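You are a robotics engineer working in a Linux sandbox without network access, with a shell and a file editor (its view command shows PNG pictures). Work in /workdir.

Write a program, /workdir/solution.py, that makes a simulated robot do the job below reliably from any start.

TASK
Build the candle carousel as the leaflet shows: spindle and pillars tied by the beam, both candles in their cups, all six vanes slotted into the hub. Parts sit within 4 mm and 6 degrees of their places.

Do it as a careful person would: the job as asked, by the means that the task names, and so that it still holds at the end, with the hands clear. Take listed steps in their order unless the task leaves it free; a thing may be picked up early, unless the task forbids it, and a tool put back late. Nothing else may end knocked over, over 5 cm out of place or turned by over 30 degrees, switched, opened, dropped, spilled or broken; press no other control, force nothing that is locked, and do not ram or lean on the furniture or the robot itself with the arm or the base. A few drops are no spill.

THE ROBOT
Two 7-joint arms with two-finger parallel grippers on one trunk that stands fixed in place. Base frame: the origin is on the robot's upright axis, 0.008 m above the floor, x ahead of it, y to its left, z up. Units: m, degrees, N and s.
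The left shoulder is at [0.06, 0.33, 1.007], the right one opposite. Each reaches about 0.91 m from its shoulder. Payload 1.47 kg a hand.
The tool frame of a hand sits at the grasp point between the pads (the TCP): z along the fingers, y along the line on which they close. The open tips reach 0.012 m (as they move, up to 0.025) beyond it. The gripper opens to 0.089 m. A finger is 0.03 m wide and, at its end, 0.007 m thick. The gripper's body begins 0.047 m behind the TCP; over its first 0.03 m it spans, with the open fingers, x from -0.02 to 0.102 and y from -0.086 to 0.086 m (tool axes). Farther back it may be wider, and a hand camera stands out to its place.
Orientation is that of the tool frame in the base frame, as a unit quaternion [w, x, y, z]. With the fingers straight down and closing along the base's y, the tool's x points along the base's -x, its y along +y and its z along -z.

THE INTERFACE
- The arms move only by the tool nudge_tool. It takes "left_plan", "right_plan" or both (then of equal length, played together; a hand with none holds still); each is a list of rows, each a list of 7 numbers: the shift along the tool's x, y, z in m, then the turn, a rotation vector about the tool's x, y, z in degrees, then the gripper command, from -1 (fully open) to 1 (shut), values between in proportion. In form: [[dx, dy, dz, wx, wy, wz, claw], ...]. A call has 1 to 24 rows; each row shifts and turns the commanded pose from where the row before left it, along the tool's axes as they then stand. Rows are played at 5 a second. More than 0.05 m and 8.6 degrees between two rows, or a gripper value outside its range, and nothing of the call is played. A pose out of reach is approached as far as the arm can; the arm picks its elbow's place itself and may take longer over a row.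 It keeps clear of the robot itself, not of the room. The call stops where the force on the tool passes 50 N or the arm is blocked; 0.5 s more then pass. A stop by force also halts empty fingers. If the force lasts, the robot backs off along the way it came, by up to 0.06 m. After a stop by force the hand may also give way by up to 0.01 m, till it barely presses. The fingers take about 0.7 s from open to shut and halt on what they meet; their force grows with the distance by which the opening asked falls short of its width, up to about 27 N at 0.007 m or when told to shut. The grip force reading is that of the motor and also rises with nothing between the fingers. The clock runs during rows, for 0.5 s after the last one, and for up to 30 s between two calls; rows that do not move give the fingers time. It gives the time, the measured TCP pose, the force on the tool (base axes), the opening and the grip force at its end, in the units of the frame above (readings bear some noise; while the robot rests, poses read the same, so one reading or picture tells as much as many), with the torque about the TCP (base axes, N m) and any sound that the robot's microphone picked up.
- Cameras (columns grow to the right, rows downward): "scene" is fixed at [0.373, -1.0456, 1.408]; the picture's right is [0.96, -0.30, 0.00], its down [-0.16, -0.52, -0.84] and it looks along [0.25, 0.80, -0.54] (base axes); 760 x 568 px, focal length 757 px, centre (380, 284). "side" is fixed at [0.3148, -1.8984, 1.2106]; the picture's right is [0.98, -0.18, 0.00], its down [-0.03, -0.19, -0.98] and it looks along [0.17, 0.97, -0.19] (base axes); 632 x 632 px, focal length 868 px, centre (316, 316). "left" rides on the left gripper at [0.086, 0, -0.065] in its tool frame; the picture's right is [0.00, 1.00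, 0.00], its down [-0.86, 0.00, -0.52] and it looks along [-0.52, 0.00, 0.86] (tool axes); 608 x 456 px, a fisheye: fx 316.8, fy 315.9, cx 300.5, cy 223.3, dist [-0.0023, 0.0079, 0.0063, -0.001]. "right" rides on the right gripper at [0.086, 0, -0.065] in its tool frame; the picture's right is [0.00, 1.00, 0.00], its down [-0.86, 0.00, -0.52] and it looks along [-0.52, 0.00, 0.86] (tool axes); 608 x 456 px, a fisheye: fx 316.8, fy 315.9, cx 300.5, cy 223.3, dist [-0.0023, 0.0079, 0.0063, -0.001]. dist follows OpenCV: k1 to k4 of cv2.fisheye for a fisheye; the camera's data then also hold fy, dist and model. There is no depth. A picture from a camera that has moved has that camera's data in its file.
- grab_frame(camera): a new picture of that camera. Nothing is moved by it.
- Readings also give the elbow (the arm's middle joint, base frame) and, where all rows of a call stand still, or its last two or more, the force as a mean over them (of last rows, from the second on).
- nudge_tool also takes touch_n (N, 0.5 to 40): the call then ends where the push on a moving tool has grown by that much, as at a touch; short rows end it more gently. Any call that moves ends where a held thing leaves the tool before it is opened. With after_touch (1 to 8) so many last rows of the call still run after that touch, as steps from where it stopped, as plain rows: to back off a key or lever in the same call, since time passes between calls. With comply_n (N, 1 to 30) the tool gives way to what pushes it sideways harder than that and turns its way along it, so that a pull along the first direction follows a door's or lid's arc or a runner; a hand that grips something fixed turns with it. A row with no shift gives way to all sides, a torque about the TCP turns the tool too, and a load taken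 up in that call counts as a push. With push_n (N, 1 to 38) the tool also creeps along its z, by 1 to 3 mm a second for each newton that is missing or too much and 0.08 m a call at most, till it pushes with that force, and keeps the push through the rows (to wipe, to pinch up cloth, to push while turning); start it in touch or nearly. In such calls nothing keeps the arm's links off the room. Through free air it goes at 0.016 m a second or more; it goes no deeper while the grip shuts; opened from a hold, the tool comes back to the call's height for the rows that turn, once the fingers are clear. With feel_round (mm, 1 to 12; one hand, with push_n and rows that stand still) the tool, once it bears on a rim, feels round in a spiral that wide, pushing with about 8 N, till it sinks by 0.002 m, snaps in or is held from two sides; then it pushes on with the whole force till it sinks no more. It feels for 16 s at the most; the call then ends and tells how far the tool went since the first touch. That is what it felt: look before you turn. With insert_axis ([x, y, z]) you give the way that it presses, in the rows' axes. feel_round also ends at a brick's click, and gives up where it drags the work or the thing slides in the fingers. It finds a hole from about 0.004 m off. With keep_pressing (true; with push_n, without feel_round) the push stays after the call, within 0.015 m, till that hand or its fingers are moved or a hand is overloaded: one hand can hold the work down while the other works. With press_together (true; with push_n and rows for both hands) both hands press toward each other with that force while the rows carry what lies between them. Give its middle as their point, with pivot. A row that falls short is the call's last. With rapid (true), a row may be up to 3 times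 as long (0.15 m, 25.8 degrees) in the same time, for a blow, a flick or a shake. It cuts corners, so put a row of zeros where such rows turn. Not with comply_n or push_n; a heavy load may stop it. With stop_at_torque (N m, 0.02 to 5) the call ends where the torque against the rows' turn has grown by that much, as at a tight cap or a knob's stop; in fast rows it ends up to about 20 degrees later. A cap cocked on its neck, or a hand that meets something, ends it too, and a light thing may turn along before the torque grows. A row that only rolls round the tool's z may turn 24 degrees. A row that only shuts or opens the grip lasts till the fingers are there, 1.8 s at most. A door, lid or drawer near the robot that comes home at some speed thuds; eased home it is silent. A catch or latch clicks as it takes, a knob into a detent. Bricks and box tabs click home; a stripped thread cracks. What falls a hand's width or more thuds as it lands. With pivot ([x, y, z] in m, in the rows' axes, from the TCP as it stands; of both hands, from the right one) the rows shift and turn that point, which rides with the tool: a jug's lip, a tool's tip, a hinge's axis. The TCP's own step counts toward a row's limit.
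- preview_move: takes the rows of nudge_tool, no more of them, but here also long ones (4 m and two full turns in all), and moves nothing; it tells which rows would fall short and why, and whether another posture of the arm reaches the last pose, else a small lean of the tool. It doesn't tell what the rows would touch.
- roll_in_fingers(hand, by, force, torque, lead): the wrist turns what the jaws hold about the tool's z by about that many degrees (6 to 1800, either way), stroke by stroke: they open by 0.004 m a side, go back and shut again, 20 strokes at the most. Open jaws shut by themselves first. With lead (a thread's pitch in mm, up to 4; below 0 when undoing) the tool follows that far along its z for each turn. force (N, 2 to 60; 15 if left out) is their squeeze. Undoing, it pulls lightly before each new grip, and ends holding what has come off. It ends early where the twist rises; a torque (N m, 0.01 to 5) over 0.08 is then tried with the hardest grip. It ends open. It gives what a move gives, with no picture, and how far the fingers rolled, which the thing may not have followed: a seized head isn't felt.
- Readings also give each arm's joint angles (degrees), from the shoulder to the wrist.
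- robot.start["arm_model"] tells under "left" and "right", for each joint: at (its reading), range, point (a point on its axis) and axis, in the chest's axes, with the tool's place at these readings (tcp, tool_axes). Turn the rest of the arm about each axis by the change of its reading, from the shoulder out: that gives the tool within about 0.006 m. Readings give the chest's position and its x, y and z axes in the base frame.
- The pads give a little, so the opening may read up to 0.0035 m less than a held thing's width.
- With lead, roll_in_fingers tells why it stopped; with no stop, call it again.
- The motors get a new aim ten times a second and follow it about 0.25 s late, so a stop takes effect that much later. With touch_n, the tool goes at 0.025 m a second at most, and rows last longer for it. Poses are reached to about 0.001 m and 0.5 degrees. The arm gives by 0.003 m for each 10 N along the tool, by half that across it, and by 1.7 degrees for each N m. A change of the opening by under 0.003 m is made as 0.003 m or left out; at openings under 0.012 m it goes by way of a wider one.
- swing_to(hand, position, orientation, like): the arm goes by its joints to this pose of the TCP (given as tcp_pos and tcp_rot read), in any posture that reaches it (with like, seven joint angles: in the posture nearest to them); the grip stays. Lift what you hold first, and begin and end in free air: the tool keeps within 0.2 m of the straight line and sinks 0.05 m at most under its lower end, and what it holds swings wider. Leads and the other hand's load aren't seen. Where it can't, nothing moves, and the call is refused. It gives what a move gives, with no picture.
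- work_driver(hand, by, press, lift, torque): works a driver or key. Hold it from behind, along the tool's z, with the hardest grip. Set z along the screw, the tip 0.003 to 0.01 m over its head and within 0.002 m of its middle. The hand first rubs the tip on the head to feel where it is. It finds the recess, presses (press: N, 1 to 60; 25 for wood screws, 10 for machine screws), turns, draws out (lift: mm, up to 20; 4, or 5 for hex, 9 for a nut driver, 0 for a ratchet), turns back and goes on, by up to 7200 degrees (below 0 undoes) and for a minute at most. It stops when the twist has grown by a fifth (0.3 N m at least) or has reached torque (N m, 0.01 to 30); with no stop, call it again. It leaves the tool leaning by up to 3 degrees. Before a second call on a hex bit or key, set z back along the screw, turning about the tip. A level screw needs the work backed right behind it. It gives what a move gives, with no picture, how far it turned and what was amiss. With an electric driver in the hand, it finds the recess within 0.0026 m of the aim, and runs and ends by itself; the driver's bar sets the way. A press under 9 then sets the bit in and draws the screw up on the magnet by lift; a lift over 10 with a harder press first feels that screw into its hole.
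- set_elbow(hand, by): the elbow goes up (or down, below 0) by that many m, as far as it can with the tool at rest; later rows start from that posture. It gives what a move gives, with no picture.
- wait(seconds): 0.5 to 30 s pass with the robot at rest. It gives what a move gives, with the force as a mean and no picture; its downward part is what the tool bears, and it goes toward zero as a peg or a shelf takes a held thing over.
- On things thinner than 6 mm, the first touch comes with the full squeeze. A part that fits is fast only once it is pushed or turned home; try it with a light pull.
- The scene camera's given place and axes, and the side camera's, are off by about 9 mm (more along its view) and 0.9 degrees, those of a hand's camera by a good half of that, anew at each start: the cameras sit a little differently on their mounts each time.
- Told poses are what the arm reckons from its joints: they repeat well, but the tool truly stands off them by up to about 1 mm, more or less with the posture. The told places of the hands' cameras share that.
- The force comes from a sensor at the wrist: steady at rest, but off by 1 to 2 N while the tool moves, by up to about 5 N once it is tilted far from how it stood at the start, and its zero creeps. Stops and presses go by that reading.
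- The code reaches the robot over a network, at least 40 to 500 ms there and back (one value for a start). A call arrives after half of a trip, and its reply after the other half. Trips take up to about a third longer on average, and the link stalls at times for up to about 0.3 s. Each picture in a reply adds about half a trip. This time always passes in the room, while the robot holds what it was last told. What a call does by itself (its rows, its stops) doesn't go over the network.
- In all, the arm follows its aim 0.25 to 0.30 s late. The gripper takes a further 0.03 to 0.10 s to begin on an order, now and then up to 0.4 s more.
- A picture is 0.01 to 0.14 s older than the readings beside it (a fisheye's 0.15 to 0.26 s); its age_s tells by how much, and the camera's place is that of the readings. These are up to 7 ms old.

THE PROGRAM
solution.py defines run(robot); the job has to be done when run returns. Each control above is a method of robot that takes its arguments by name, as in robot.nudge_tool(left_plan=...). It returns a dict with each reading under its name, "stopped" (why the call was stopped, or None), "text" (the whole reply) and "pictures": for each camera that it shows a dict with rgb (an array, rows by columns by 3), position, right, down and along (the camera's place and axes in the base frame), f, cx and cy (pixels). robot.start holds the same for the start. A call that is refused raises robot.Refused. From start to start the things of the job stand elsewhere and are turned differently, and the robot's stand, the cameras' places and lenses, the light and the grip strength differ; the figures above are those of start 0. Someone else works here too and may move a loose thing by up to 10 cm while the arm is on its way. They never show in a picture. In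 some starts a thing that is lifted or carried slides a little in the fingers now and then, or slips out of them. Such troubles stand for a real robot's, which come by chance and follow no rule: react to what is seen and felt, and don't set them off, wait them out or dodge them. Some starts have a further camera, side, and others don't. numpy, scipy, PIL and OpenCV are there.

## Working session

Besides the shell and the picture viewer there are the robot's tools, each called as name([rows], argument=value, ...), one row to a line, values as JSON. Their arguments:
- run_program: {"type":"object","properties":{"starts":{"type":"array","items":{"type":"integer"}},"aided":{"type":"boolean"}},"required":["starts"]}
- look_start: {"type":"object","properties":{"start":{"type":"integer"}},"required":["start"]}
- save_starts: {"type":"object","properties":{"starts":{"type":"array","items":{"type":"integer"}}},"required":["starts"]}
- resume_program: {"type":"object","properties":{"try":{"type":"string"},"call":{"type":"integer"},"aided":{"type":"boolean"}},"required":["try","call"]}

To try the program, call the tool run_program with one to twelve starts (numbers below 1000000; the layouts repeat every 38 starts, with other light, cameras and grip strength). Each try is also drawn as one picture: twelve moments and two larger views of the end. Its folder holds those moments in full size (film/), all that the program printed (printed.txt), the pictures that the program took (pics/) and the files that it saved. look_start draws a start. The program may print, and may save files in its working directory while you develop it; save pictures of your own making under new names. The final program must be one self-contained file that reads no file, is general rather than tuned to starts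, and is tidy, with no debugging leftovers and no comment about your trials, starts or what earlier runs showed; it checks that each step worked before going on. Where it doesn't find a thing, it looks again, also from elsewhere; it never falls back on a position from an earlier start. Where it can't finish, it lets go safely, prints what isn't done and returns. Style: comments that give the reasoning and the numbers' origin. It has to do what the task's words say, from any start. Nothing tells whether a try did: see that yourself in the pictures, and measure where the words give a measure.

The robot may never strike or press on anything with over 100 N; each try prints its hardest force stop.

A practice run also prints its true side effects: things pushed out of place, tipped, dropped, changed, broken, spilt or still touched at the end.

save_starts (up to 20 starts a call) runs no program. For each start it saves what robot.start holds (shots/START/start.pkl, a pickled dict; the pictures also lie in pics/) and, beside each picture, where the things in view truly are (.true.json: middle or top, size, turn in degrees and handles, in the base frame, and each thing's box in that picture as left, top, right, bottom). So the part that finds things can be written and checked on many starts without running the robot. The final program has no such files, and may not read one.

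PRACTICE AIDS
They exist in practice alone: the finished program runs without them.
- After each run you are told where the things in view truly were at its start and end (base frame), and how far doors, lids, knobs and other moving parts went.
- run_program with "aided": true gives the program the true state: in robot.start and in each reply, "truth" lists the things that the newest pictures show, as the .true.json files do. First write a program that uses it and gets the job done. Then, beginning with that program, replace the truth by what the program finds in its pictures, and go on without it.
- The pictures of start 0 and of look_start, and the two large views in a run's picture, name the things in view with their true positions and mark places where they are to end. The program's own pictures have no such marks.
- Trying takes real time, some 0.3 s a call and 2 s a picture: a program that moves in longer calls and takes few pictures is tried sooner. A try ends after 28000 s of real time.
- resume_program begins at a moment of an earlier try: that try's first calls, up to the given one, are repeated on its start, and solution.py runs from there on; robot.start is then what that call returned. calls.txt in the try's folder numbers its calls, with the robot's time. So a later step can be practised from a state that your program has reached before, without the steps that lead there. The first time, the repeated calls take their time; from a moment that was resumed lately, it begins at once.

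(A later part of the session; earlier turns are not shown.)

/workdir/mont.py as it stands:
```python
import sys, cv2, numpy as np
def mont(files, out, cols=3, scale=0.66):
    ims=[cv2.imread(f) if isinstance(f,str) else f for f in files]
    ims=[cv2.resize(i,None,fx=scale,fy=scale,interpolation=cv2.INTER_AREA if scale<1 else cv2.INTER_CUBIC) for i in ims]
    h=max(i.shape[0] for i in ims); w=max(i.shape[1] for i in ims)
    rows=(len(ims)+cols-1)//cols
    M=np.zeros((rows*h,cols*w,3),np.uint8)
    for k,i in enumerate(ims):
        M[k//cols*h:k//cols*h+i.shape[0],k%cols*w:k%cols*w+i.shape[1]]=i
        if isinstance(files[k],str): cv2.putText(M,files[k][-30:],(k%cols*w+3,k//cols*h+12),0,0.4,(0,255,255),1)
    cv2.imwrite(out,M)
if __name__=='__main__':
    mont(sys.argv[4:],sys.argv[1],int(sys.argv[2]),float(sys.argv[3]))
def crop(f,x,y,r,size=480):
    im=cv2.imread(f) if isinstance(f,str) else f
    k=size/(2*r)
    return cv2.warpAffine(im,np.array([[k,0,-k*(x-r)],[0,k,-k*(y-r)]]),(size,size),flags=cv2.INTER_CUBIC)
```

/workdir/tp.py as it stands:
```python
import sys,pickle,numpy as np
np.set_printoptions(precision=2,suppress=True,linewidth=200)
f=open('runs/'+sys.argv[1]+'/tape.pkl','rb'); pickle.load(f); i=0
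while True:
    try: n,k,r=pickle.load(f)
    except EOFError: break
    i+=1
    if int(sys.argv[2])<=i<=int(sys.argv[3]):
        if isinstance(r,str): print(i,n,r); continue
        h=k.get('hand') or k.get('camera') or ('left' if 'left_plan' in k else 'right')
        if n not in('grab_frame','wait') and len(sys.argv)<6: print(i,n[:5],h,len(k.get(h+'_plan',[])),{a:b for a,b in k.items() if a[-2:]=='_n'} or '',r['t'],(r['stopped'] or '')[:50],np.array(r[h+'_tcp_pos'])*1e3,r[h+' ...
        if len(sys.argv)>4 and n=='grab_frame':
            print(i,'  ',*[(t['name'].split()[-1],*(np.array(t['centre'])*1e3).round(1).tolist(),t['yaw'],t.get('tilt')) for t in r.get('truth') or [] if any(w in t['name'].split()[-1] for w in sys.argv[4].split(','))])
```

```bash
cd /workdir && python tp.py 032_start109 205 232 | cut -c1-200; cat hd.py | head -20; python -c "
import cv2; im=cv2.imread('runs/032_start109/snap231.jpg'); cv2.imwrite('m.jpg',cv2.resize(im,None,fx=.36,fy=.36,interpolation=cv2.INTER_AREA))"
```

```text
206 swing right 0  410.8  [ 751.5 -224.9  902.1] [0.3, 0.8, -0.1] 29.6 [2, 46, -2, 65, 31, 66, -88] 
207 swing right 0  412.7  [ 600.3 -329.6 1102.2] [0.1, 1.1, 0.5] 29.6 [-4, 2, -3, 97, 18, 70, -51] 
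208 swing right 0  414.6  [ 389.6 -390.1 1146.4] [0.1, 0.5, -0.2] 29.6 [-13, -42, 0, 129, 4, 73, -14] 
209 swing left 0  416.6  [644.9 142.5 837.6] [0.0, -0.7, 0.3] 29.6 [21, 36, -1, 132, 5, -48, 0] 
210 swing left 0  417.6  [656.5 139.7 831.9] [-0.7, -0.6, 0.4] 29.6 [21, 38, -1, 129, 5, -47, 0] 
213 nudge left 14 {'touch_n': 4} 422.6  [701.2 126.  804. ] [-0.5, -0.6, 0.4] 29.6 [20, 47, -1, 116, 5, -44, 0] 
214 nudge left 1  423.7  [701.2 125.9 804.3] [-0.5, -0.5, 0.5] 13.7 [20, 47, -1, 116, 5, -44, 0] 
215 nudge left 9  426.2  [701.4 125.9 849. ] [-0.3, -0.6, 0.0] 13.7 [21, 40, -2, 120, 5, -39, -1] 
216 swing left 0  427.6  [617.6  56.4 892.6] [-0.7, -0.6, 0.0] 13.7 [23, 26, 1, 133, -6, -37, 1] 
217 swing left 0  428.7  [606.  -58.8 870.8] [-0.7, -0.7, 0.3] 13.7 [35, 36, 0, 121, -1, -37, 1] 
218 nudge left 10 {'touch_n': 2.5} 431.4  [605.4 -58.9 841.4] [-0.3, -0.7, 0.1] 13.7 [35, 40, 0, 120, -1, -40, 0] 
219 swing right 0  435.1  [ 525.4 -289.2 1026.9] [0.3, 0.8, 0.3] 29.6 [-8, 1, -1, 109, 30, 79, -34] 
220 swing right 0  436.8  [ 602.3 -181.3  837.3] [-0.3, 1.5, 0.2] 29.6 [-5, 44, 0, 90, 56, 84, -54] 
223 swing right 0  446.2  [ 614.5 -317.6  971.2] [0.0, 1.0, 0.0] 29.6 [-10, 20, -1, 94, 31, 75, -30] 
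224 swing right 0  448.5  [ 631.6 -397.8  884.8] [0.2, 1.1, -0.4] 29.6 [-8, 19, 0, 109, 10, 44, -30] 
225 swing right 0  450.0  [ 644.7 -402.4  852.2] [0.2, 0.8, -0.3] 29.6 [-7, 19, 0, 123, -10, 13, -30] 
226 swing right 0  451.6  [ 618. -312.  842.] [0.8, 1.0, 0.4] 29.6 [-5, 19, 0, 138, -30, -18, -30] 
227 swing right 0  453.1  [ 511.  -180.2  862.8] [0.9, 1.9, 0.7] 29.6 [-5, 18, 0, 152, -51, -48, -29] 
232 nudge left 6  458.8  [605.7 -58.7 870.8] [-0.2, -0.8, 0.3] 13.7 [35, 36, 0, 121, -1, -37, 0] 
import pickle,glob,sys,numpy as np
for run in sorted(sum((glob.glob(f'runs/{a}_*') for a in sys.argv[1:]),[])):
    try: f=open(run+'/tape.pkl','rb'); pickle.load(f)
    except Exception: continue
    i=0; prev=None
    while True:
        try: n,k,r=pickle.load(f)
        except EOFError: break
        i+=1
        if isinstance(r,str) or 't' not in r or 'left_tcp_pos' not in r: continue
        h=k.get('hand') or ('left' if 'left_plan' in k else 'right')
        if r.get('heard') or (r['stopped'] and 'as much as' not in r['stopped']):
            print(run[5:],i,n[:5],h,r.get('heard'),(r['stopped'] or '')[:110],prev and prev[h+'_tcp_pos'],r[h+'_tcp_pos'],prev and prev[h+'_finger_gap'],r[h+'_finger_gap'])
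        prev=r
```

View /workdir/m.jpg

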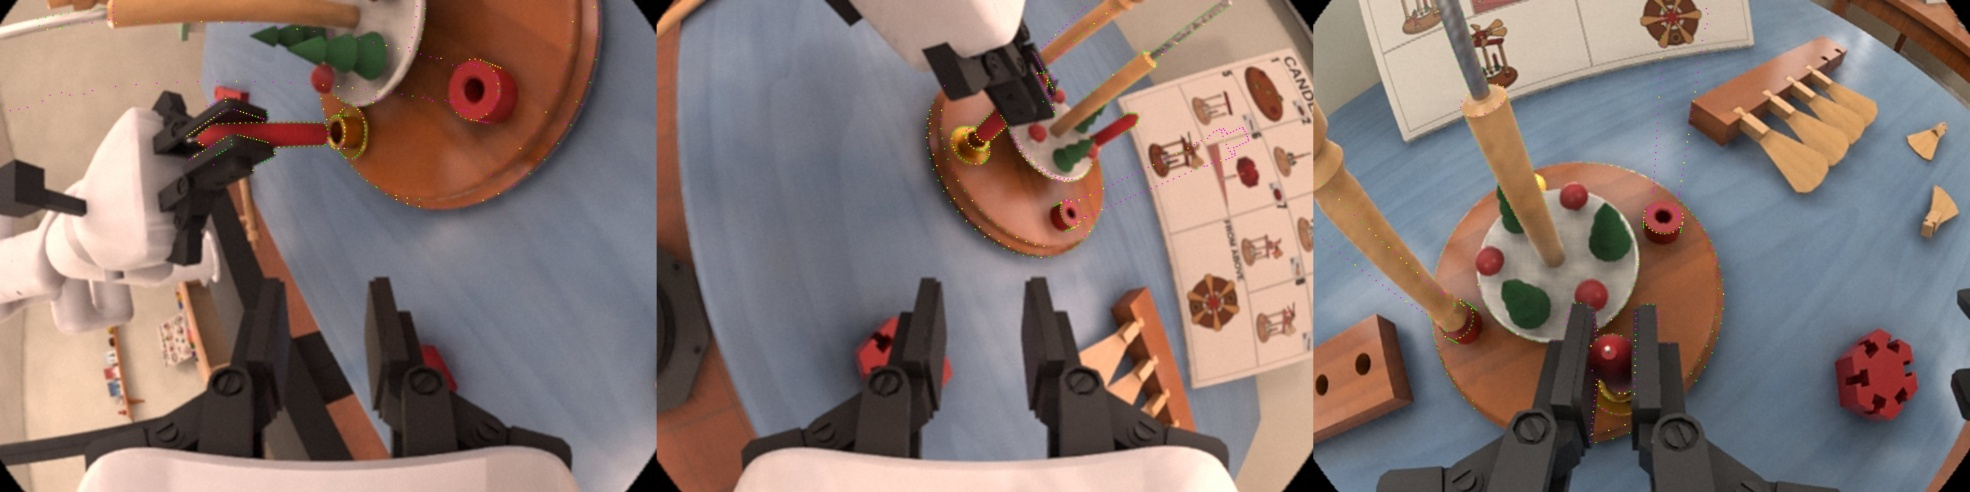

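```bash
cd /workdir && python hd.py 032 && ls && ls -d */ | head -50 && cat lg.sh && cat dev.py
```

```text
032_start109 207 swing right thud  [0.7515, -0.2249, 0.9021] [0.6003, -0.3296, 1.1022] 0.0296 0.0296
032_start113 561 nudge right None stopped in row 5 (right hand): the held thing left the tool; the commanded pose is now the measured one [0.7102, -0.1752, 0.7675] [0.7105, -0.1757, 0.7914] 0.0164 0.0
__pycache__
build.sh
dev.py
e1.py
ed.py
ex5.py
ex6.py
ex7.py
ex8.py
ex9.py
fum.py
hd.py
lg.sh
m.jpg
mont.py
o1.txt
o2.txt
old
one.py
pics
pk.py
pk2.py
q6.py
rp.py
runs
shots
sl.py
sn.py
solution.py
src
st.py
start0
t10.py
t11.py
t12.py
t13.py
t14.py
t15.py
t16.py
t17.py
t18.py
t19.py
t20.py
t21.py
t22.py
t30.py
t31.py
t32.py
t33.py
t34.py
t35.py
t36.py
t37.py
t38.py
t39.py
t40.py
t41.py
t42.py
t43.py
t44.py
t45.py
t46.py
t5.py
t6.py
t7.py
t8.py
t9.py
tap.py
tp.py
truth.py
v
__pycache__/
old/
pics/
runs/
shots/
src/
start0/
v/
#!/bin/sh
# lg.sh RUN a b [pattern]
awk -F'[][ ]' -v a=$2 -v b=$3 '$2>=a && $2<=b' /workdir/runs/$1/log.txt | grep -E "${4:-.}" | grep -v -E "${5:-cand |seat\?|seat!|errors|shares}" | sed -E 's/ +/ /g; s/\[ /[/g' | cut -c1-${W:-190}
import pickle,json,types,time,glob,sys,os
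for f in sorted(glob.glob('/workdir/src/*.py')): exec(compile(open(f).read(),f,'exec'))
from mont import mont,crop
from truth import truth
np.set_printoptions(precision=2,suppress=True,linewidth=200)
def mmdeg(T): return untwist(T)*[1e3,1e3,1e3,57.3,57.3,57.3]
def fake(s): return types.SimpleNamespace(start=pickle.load(open(f'/workdir/shots/{s%38}/start.pkl','rb')))
def draw(view,things,box=None,others=(),size=600):
    tr=trace_all([view],things,others,2)
    px=[view.pixels(apply(view.place(t.thing),t.points)) for t in tr]
    if box is None:
        a=np.vstack(px) if px else np.array([[0,0],[608,456]]); c=(a.min(0)+a.max(0))/2; r=(a.max(0)-a.min(0)).max()/2+12; box=(c[0],c[1],r)
    x,y,r=box; k=size/2/r
    im=crop(view.picture['rgb'][...,::-1].copy(),x,y,r,size)
    for t,p in zip(tr,px):
        pl,cl=t.nearest_edges(np.zeros(t.count))
        for q,e,c in zip(p,pl,cl):
            cv2.circle(im,tuple(int(v) for v in np.round((q-[x-r,y-r])*k*16)),int(np.clip(6*k,6,20)),(0,255,0) if abs(e)<.5 and c>.2 else (0,255,255) if abs(e)<1 and c>.1 else (255,0,255),-1,cv2.LINE_AA,4)
    return im
def tape(d):
    f=open(d+'/tape.pkl','rb'); start=pickle.load(f); out=[]
    pics=sorted((p for p in glob.glob(d+'/pics/*.png') if not os.path.basename(p).startswith('000')),key=lambda p:int(os.path.basename(p).split('_')[0]))
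    while True:
        try: out.append(pickle.load(f))
        except EOFError: break
    js=[(json.load(open(p[:-3]+'json')),p) for p in pics]
    for n,k,r in out:
        if n=='grab_frame':
            for p in r['pictures'].values():
                while js and not np.allclose(js[0][0]['position'],p['position'],atol=2e-4): js.pop(0)
                p['file']=js.pop(0)[1] if js else None
    return start,out
def fill(rep):
    for p in rep.get('pictures',{}).values():
        if 'rgb' not in p: p['rgb']=(cv2.imdecode(p['png'],1) if 'png' in p else cv2.imread(p['file'])[...,::-1].copy())
    return rep
def views_of(d):
    start,calls=tape(d); R=types.SimpleNamespace(start=start); C=Cell(R); V=[]
    for n,k,rep in calls:
        if n=='grab_frame':
            R.grab_frame=lambda camera:fill(rep); V+=C.look(*[a for a in C.arms if a.name==k['camera']])
        elif isinstance(rep,dict) and 't' in rep:
            for a in C.arms: a.read(rep)
    return C,V
def true_things(s):
    if isinstance(s,str):
        st,calls=tape(s); T=list({(t['name'],tuple(np.round(t['centre'],2))):t for r in [st]+[c[2] for c in calls] for t in r.get('truth') or []}.values())
    else: T=truth(s%38)
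    tz=[t for t in T if 'base' in t['name']][0]['foot_top_z'][0]; out=[]
    for t in T:
        n=t['name'].split()[-1]; P=shift(*t['centre'])@turn(Z,t['yaw']); sh=globals().get(n.upper())
        if sh is None: continue
        if n=='vane': P=P@(turn(Y,3) if t['tilt']<10 else turn(Y,6.5)@turn(X,-33.3))@shift(-.0375)
        elif n=='spindle' and t['tilt']>10: P=shift(*t['centre'])@turn(Z,t['yaw'])@turn(Y,29.5)@shift(0,0,-.1)
        else: P=P@shift(0,0,-t['size'][2]/2)@turn(Z,90 if n=='rail' else 0)
        if P is not None: out.append(Thing(sh,P))
    return tz,out
def log(*a): pass
def snap(*a): pass
def state(run,name):
    d='/workdir/runs/'+run; J=Job(types.SimpleNamespace(start=pickle.load(open(d+'/tape.pkl','rb')))); s=pickle.load(open(f'{d}/state{name}.pkl','rb'))
    T=[Thing(globals()[n.upper()],p,None if h is None else J.arms[h]) for n,p,h,b in s['things']]
    for t,(n,p,h,b) in zip(T,s['things']):
        t.bearer=None if b is None else T[b]
        if n in('base','leaflet'): setattr(J,n,t)
    J.things=T[:s['n']]; J.table=Table(*s['table']); J.sway=s['sway']
    for a,e in zip(J.arms,s['arms']):
        for k in('pose','angles','gap','aim','asked_gap'): setattr(a,k,e[k])
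        a.mount.pose=e['mount']; a.error.pose=e['error']; a.hand=Thing(hand_shape(round(a.gap,1)),np.eye(4),a)
        if e['load'] is not None: a.load=T[e['load']]; a.grasp=GRASPS[a.load.shape][e['grasp'] or 0]
    return J
```

```bash
cd /workdir && wc -l src/*.py && cat src/h_*.py
```

```text
   110 src/a_geom.py
   161 src/b_shape.py
   342 src/c_parts.py
   292 src/d_vision.py
   165 src/e_search.py
   228 src/f_arm.py
   204 src/g_cell.py
   301 src/h_scene.py
   139 src/i_plan.py
   448 src/j_job.py
  2390 total


# ======================================================================================
# The scene: what lies where, and what is built
# ======================================================================================

MOUNT_DOUBT = doubt((4, 4, 7), 0.5)    # a good half of the fixed cameras' 9 mm and 0.9 degrees
STANCE_DOUBT = doubt(0.7, 0.2)         # the tool stands off its told pose by up to about 1 mm
# How a seated part can shift and lean, with about 0.5 mm of play all round in each joint.
PLAY = {
    SPINDLE: doubt(0.3, (1, 1, 0.01)), PILLAR: doubt(0.3, (0.4, 0.4, 0.01)), CANDLE: doubt(0.4, (1, 1, 0.01)),
    BEAM: doubt(0.7, 0.5), HUB: doubt((1, 1, 0.4), (2.5, 2.5, 4), raised(HUB_HOLE)), VANE: doubt(0.3, 2.5),
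}
TIED_PLAY = doubt(0.3, (0.15, 0.15, 0.01))    # the spindle's, with its needle through the beam
SEAT_DOUBT = doubt((1, 1, 2), 0.5)            # a part may have stopped short of the bottom
SWAY_DOUBT = doubt((5, 5, 0), (0, 0, 3))      # the frame's top can go 12 mm aside
REACH = (0.22, -0.85), (1.05, 0.85)           # the corners of what the arms can reach
SURE = 0.5    # the share of a thing's outline that has to show for it to count as seen

# Rounds of places to look from: x, y toward the arm's side, and the tool's yaw and pitch.
# Each round is a zigzag, so that no two things stay in line with all of its views.
LOOKOUTS = [((0.64, 0.45, -20, 32), (0.62, 0.05, -50, 30), (0.42, 0.2, 0, 48)),
            ((0.4, 0.5, -30, 25), (0.66, 0.25, 10, 40), (0.36, 0.02, -20, 35)),
            ((0.52, 0.62, -50, 40), (0.7, 0.14, -25, 28), (0.3, 0.3, -10, 30))]


def lifted(pose, height):
    return shift(z=height) @ pose


def steepness(sights):
    """A cost for directions to look from: a little above level gives the plain table as a background."""
    return 6 * (sights[:, 2] - 0.4) ** 2


def swayed(shape, seat, sway):
    """A seat when the frame leans so that the needle's tip is off by sway.

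    The frame stands upright by its own weight, but if the loaded hub is pushed about 5 mm
    aside, it sags to the end of its play and stays there.
    """
    foot = shift(*seat[:2, 3]) @ raised(NEEDLE_TIP - SPINDLE_LENGTH)
    leaning = foot @ twist(np.r_[0, 0, 0, np.cross(Z, sway) / (SPINDLE_LENGTH * MM)]) @ inverse(foot) @ seat
    if shape is BEAM:
        leaning[:3, :3] = seat[:3, :3]
    return seat if shape in (CANDLE, VANE) else leaning


def lean_of(part):
    """How far aside the needle's tip is, going by the spindle, the beam or the hub."""
    middle = apply(part.pose, part.shape.middle)
    return middle * [1, 1, 0] * SPINDLE_LENGTH / (middle[2] / MM + SPINDLE_LENGTH - NEEDLE_TIP)


def sway_of(part):
    """The same for the whole frame; a small lean is only the part's own play."""
    return lean_of(part) * (length(lean_of(part)) > 3.5 * MM)


class Scene(Cell):
    def __init__(self, robot):
        super().__init__(robot)
        self.base = self.leaflet = None
        self.sway = np.zeros(3)
        self.lookouts = itertools.cycle(LOOKOUTS)
        # Till the table is found, all below the shoulders counts as taken.
        self.table = Table(self.arms[0].shoulder[2] - 0.03)

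    def seated(self, shape):
        return [thing for thing in self.things if thing.shape is shape and thing.bearer]

    def loose(self, shape):
        return [thing for thing in self.things if thing.shape is shape and not thing.bearer]

    def missing(self, shape):
        return len(SEATS[shape]) - len(self.seated(shape) + self.loose(shape))

    def bearer_for(self, shape):
        return next(iter(self.seated(HUB)), None) if shape is VANE else self.base

    def free_seats(self, shape):
        return [seat for seat in SEATS[shape]
                if all(apart(seat, part.pose)[0] > 20 * MM for part in self.seated(shape))]

    def nominal(self, part):
        """The seat that a borne part is nearest to, turned as the part is where it is free to turn."""
        sway = lean_of(*self.seated(BEAM)) if part.shape is SPINDLE and self.seated(BEAM) else self.sway
        seat = swayed(part.shape, min(SEATS[part.shape], key=lambda pose: apart(pose, part.pose)[0]), sway)
        spin = bearing((inverse(seat) @ part.pose)[:, 0])
        count = len(SPINS[part.shape])
        return seat @ turn(Z, spin if count == len(ROUND) else spin - wrap(spin, 360 / count))

    def at_home(self, part):
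        """Whether a borne part is down in its seat, with a margin on the 4 mm that are allowed."""
        distance, angle = apart(self.nominal(part), part.pose)
        return (part.pose - self.nominal(part))[2, 3] < 2.7 * MM and distance < 6 * MM and angle < 7

    def bears_more(self, shape):
        """Whether a part is in place that rests on those of a shape."""
        return bool(self.seated({SPINDLE: BEAM, PILLAR: BEAM, BEAM: HUB, HUB: VANE}.get(shape)))

    def with_borne(self, thing):
        return [each for each in self.things if thing in each.chain()]

    # ---- the whole table ----

    def survey(self):
        """Find everything anew, from more and more places while a part is missing."""
        views, believed = [], {shape: len(self.seated(shape)) for shape in SEATS}
        for _ in LOOKOUTS:
            views += self.look_round(next(self.lookouts))
            self.read_survey(views, believed)
            if not any(self.missing(shape) for shape in SEATS):
                break
        if not self.base:
            raise Mishap('the base was not found')
        for shape in (SPINDLE, PILLAR):
            # These stand so tall that a hand could run into one that it doesn't know of.
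            if self.missing(shape):
                raise Mishap(f'a {shape.name} was not found')
        for shape in SEATS:
            if len(self.seated(shape)) > believed[shape]:
                self.inspect(shape)

    def look_round(self, lookouts):
        views = []
        for arm in self.arms:
            if not arm.load:
                arm.set_gap(Arm.OPEN)
            for x, y, yaw, pitch in lookouts:
                pose = (shift(x, y * arm.side, arm.shoulder[2] + 0.09)
                        @ turn(Z, yaw * arm.side) @ turn(Y, -pitch) @ DOWN)
                if self.route(arm, pose, arm.postures(pose[None])[0][0], 80):
                    self.travel(arm, pose)
                    views += self.look(arm)
            self.park(arm)
        return views

    def read_survey(self, views, believed):
        first = self.base is None
        if first:
            self.find_mounts(views)
        chart = Chart(views, *REACH)
        if first:
            shoulder = self.arms[0].shoulder
            height = chart.table_height(shoulder[2] - 0.4, shoulder[2] - 0.15)
            self.table = Table(height, chart.table_outline(height))
        if not self.find_base(chart, first):
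            return
        planks = {shape: self.loose(shape) for shape in (BLOCK, RAIL)}
        self.things = [self.base] + [arm.load for arm in self.arms if arm.load]
        self.find_built(views, believed)
        self.find_leaflet(chart)
        for shape, former in planks.items():
            self.things += find(chart, shape, RESTS[shape], self.table, self.things) or former
        for shape in (SPINDLE, PILLAR, BEAM, HUB, CANDLE, VANE):
            if self.missing(shape):
                self.things += find(chart, shape, RESTS[shape], self.table, self.things, self.missing(shape))
        for shape in SEATS:
            if self.missing(shape) and len(views) > 6:
                unexplained = Chart(views, *REACH, [thing for thing in self.things if BROWN not in thing.shape.solid_paints])
                self.things += find(unexplained, shape, tumbles(shape), self.table, self.things, self.missing(shape), True)
        log('SURVEY', len(views), [(t.shape.name[:2] + '+' * bool(t.bearer), *(apply(t.place, t.shape.middle) * 1e3).round().astype(int).tolist()) for t in self.things])  # DEV

    def find_mounts(self, views):
        """Each camera sits a little off its told place; its own fingers show by how much."""
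        for arm in self.arms:
            own = [view for view in views if view.arm is arm]
            for reach, share in ((45, 1.0), (15, 0.1)):
                Fit(own, {arm.mount: share * doubt((4, 4, 7), 0.05)}).hunt(arm.mount, [arm.hand], reach)
            Fit(own, {arm.mount: MOUNT_DOUBT}).settle([arm.hand])

    def find_base(self, chart, first):
        """The first time, the base also gives the table's height and settles the cameras' mounts."""
        base, views, fits = self.base or Thing(BASE, None), chart.views, []
        poses = [pose for _, pose in chart.candidates(BASE, RESTS[BASE], self.table)[:2]]
        for base.pose in poses + [base.pose] * (not first):
            spread = level_doubt(base, (3, 3, 5 if first else 0.2), (0.01, 0.01, 2))
            fits.append((refine(views, base, self.with_borne(base), spread)[0], base.pose))
        share, base.pose = max(fits, key=lambda fit: fit[0], default=(0, None))
        if share < SURE / 2:
            return False
        doubts = {base: spread} | {view.errors[view.arm]: STANCE_DOUBT / 9 for view in views}
        doubts |= {arm.mount: MOUNT_DOUBT for arm in self.arms if first}
        Fit(views, doubts, self.with_borne(base)).settle([base, *views[0].hands * first], (6, 3, 2))
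        self.base, self.table.height = base, base.pose[2, 3]
        log('base', base.pose[:3, 3] * 1e3, '%.2f %d' % agreement(views, base, self.with_borne(base)), *[mmdeg(inverse(a.told_mount) @ a.mount.pose) for a in self.arms])  # DEV
        return True

    def find_leaflet(self, chart):
        """Its long edges fit anywhere along themselves, and its ends fit the lines between its
        panels too, so it is fitted from several places along its length."""
        if not self.leaflet or gone(chart.views, self.leaflet, self.things):
            spread = doubt((15, 15, 0.5), (0.05, 0.05, 3))
            tries = [Thing(LEAFLET, pose @ shift(x=slide * MM)) for _, pose in
                     chart.candidates(LEAFLET, RESTS[LEAFLET], self.table)[:1] for slide in range(-140, 141, 35)]
            self.leaflet = max(tries, key=lambda thing: refine(chart.views, thing, self.things, spread, 35)[0],
                               default=self.leaflet)
        self.things += filter(None, [self.leaflet])

    def find_built(self, views, believed):
        """The parts in their seats, from the top down, so that what hides a part is known
        before that part is judged. The spindle shows best whether the frame leans."""
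        spindle = Thing(SPINDLE, SEATS[SPINDLE][0], bearer=self.base)
        share, _ = refine(views, spindle, self.things, doubt((0.5, 0.5, 1), 2), 16)
        self.sway = sway_of(spindle) * (share > SURE)
        for shape in (HUB, VANE, BEAM):
            self.find_seated(views, shape, believed[shape])
        self.sway *= len(self.seated(BEAM))
        for shape in (PILLAR, SPINDLE, CANDLE):
            self.find_seated(views, shape, believed[shape])

    def find_seated(self, views, shape, believed):
        """Try a part in each seat. As many as were believed to be there count unless they are
        gone. Others must show clearly while views are few: from above, the beam may pass for the hub."""
        enough = SURE if len(views) > 6 else 0.7
        bearer, fits = self.bearer_for(shape), []
        for seat in SEATS[shape] if bearer else ():
            parts = [Thing(shape, swayed(shape, seat, self.sway) @ turn(Z, spin), bearer=bearer)
                     for spin in (range(0, 60, 10) if shape is HUB else [0])]
            spread = PLAY[shape] + SEAT_DOUBT / 9 + SWAY_DOUBT / 9 * (shape in (HUB, BEAM))
            fits.append(max(((refine(views, part, self.things, spread)[0], part) for part in parts),
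                            key=lambda fit: fit[0]))
        for rank, (share, part) in enumerate(sorted(fits, key=lambda fit: -fit[0])):
            log('seat?', shape.name, round(share, 2), mmdeg(inverse(self.nominal(part)) @ part.pose), self.sway * 1e3)  # DEV
            if self.missing(shape) and (share > enough or (rank < believed and not gone(views, part, self.things))):
                self.things.append(part)

    def inspect(self, shape):
        """Look from close by whether the parts of a shape are right down in their seats, which a
        survey can't tell. One that isn't counts as loose, unless another rests on it."""
        for part in self.seated(shape):
            arm = min(self.arms, key=lambda arm: (bool(arm.load), length(part.place[:3, 3] - arm.shoulder)))
            covers = [(thing.shape, thing.place) for thing in self.standing() if thing is not part]
            points = apply(part.place, part.shape.balls[::4, :3])
            pose, angles = self.vantage(arm, points, steepness, covers, [self.other(arm).angles])
            if pose is not None and not self.bears_more(shape):
                self.travel(arm, pose, angles)
                self.confirm(self.look(arm), part, 4 * SEAT_DOUBT)
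                log('INSPECT', shape.name, bool(part.bearer))  # DEV
                self.park(arm)

    # ---- the carousel ----

    def measure(self, views, part=None, spread=None):
        """Fit the carousel to close views, and with it a part that is in doubt by spread.

        The cameras' own places are fitted too, so what comes out well is how things stand to
        each other, which is what a joint needs.
        """
        things = self.with_borne(self.base) + [part] * bool(part and not part.bearer)
        doubts = {view.errors[view.arm]: STANCE_DOUBT for view in views}
        doubts |= {thing: PLAY[thing.shape] for thing in things if thing.bearer}
        doubts[self.base] = doubt((0.5, 0.5, 0.05), (0.01, 0.01, 0.3))
        if self.seated(BEAM) and not self.seated(HUB):
            doubts |= {spindle: TIED_PLAY for spindle in self.seated(SPINDLE)}
        if part:
            doubts[part] = spread
        fit = Fit(views, doubts, self.things)
        # The topmost part on the spindle's axis is the one that may have moved the most.
        top = (self.seated(HUB) + self.seated(BEAM) + self.seated(SPINDLE))[:1]
        steady = [thing for thing in things if not set(thing.chain()) & {*top, part}]
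        hands = [arm.hand for arm in self.arms if arm.load]
        for view in views:
            fit.hunt(view.errors[view.arm], steady, 8, [view])
        if self.seated(BEAM):
            self.follow_sway(views, *top)
        fit.priors |= {thing: self.nominal(thing) for thing in things if thing.bearer}
        fit.settle(steady + hands, (3,))
        for thing in top + [part] * bool(part and part not in top):
            fit.hunt(thing, self.with_borne(thing), 24)
        fit.settle(things + hands, (3, 2, 2))
        for t in {*top, part} - {None}:  # DEV
            log('  measured', t.shape.name, ['%.2f %d' % agreement([v], t, self.things) for v in views], mmdeg(inverse(fit.priors[t]) @ t.pose), self.sway * 1e3 if self.sway.any() else '')  # DEV
        log('  errors', *[mmdeg(v.errors[v.arm].pose).round(1) for v in views])  # DEV
        log('  shares', *[t.shape.name[:2] + ' %.2f/%d' % agreement(views, t, self.things) for t in things])  # DEV
        snap(views, hands + things + [part] * bool(part), self.things)  # DEV
        for thing in things:
            if thing is not part and gone(views, thing, self.things):
                raise Mishap(f'the {thing.shape.name} is not where it was')

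    def confirm(self, views, part, spread):
        """A part stays on its bearer only if close views show it right down in its seat."""
        try:
            self.measure(views, part, PLAY[part.shape] + spread)
        finally:
            log('PLACED', part.shape.name, part.pose[:3, 3] * 1e3, mmdeg(inverse(self.nominal(part)) @ part.pose))  # DEV
            if agreement(views, part, self.things)[0] < SURE or not self.at_home(part):
                part.pose, part.bearer = part.place, None

    def follow_sway(self, views, top):
        """If the hub or the beam is not about where it was, seek it farther off, and let the
        rest of the frame lean with it."""
        for spread, reach in ((PLAY[top.shape], 24), (PLAY[top.shape] + SWAY_DOUBT, 50), (PLAY[top.shape], 16)):
            Fit(views, {top: spread}, self.things).hunt(top, self.with_borne(top), reach)
            if agreement(views, top, self.things)[0] > SURE:
                break
        self.sway = sway_of(top)
        for part in self.seated(SPINDLE) + self.seated(PILLAR) + self.seated(BEAM):
            if part is not top:
                part.pose = self.nominal(part)
```

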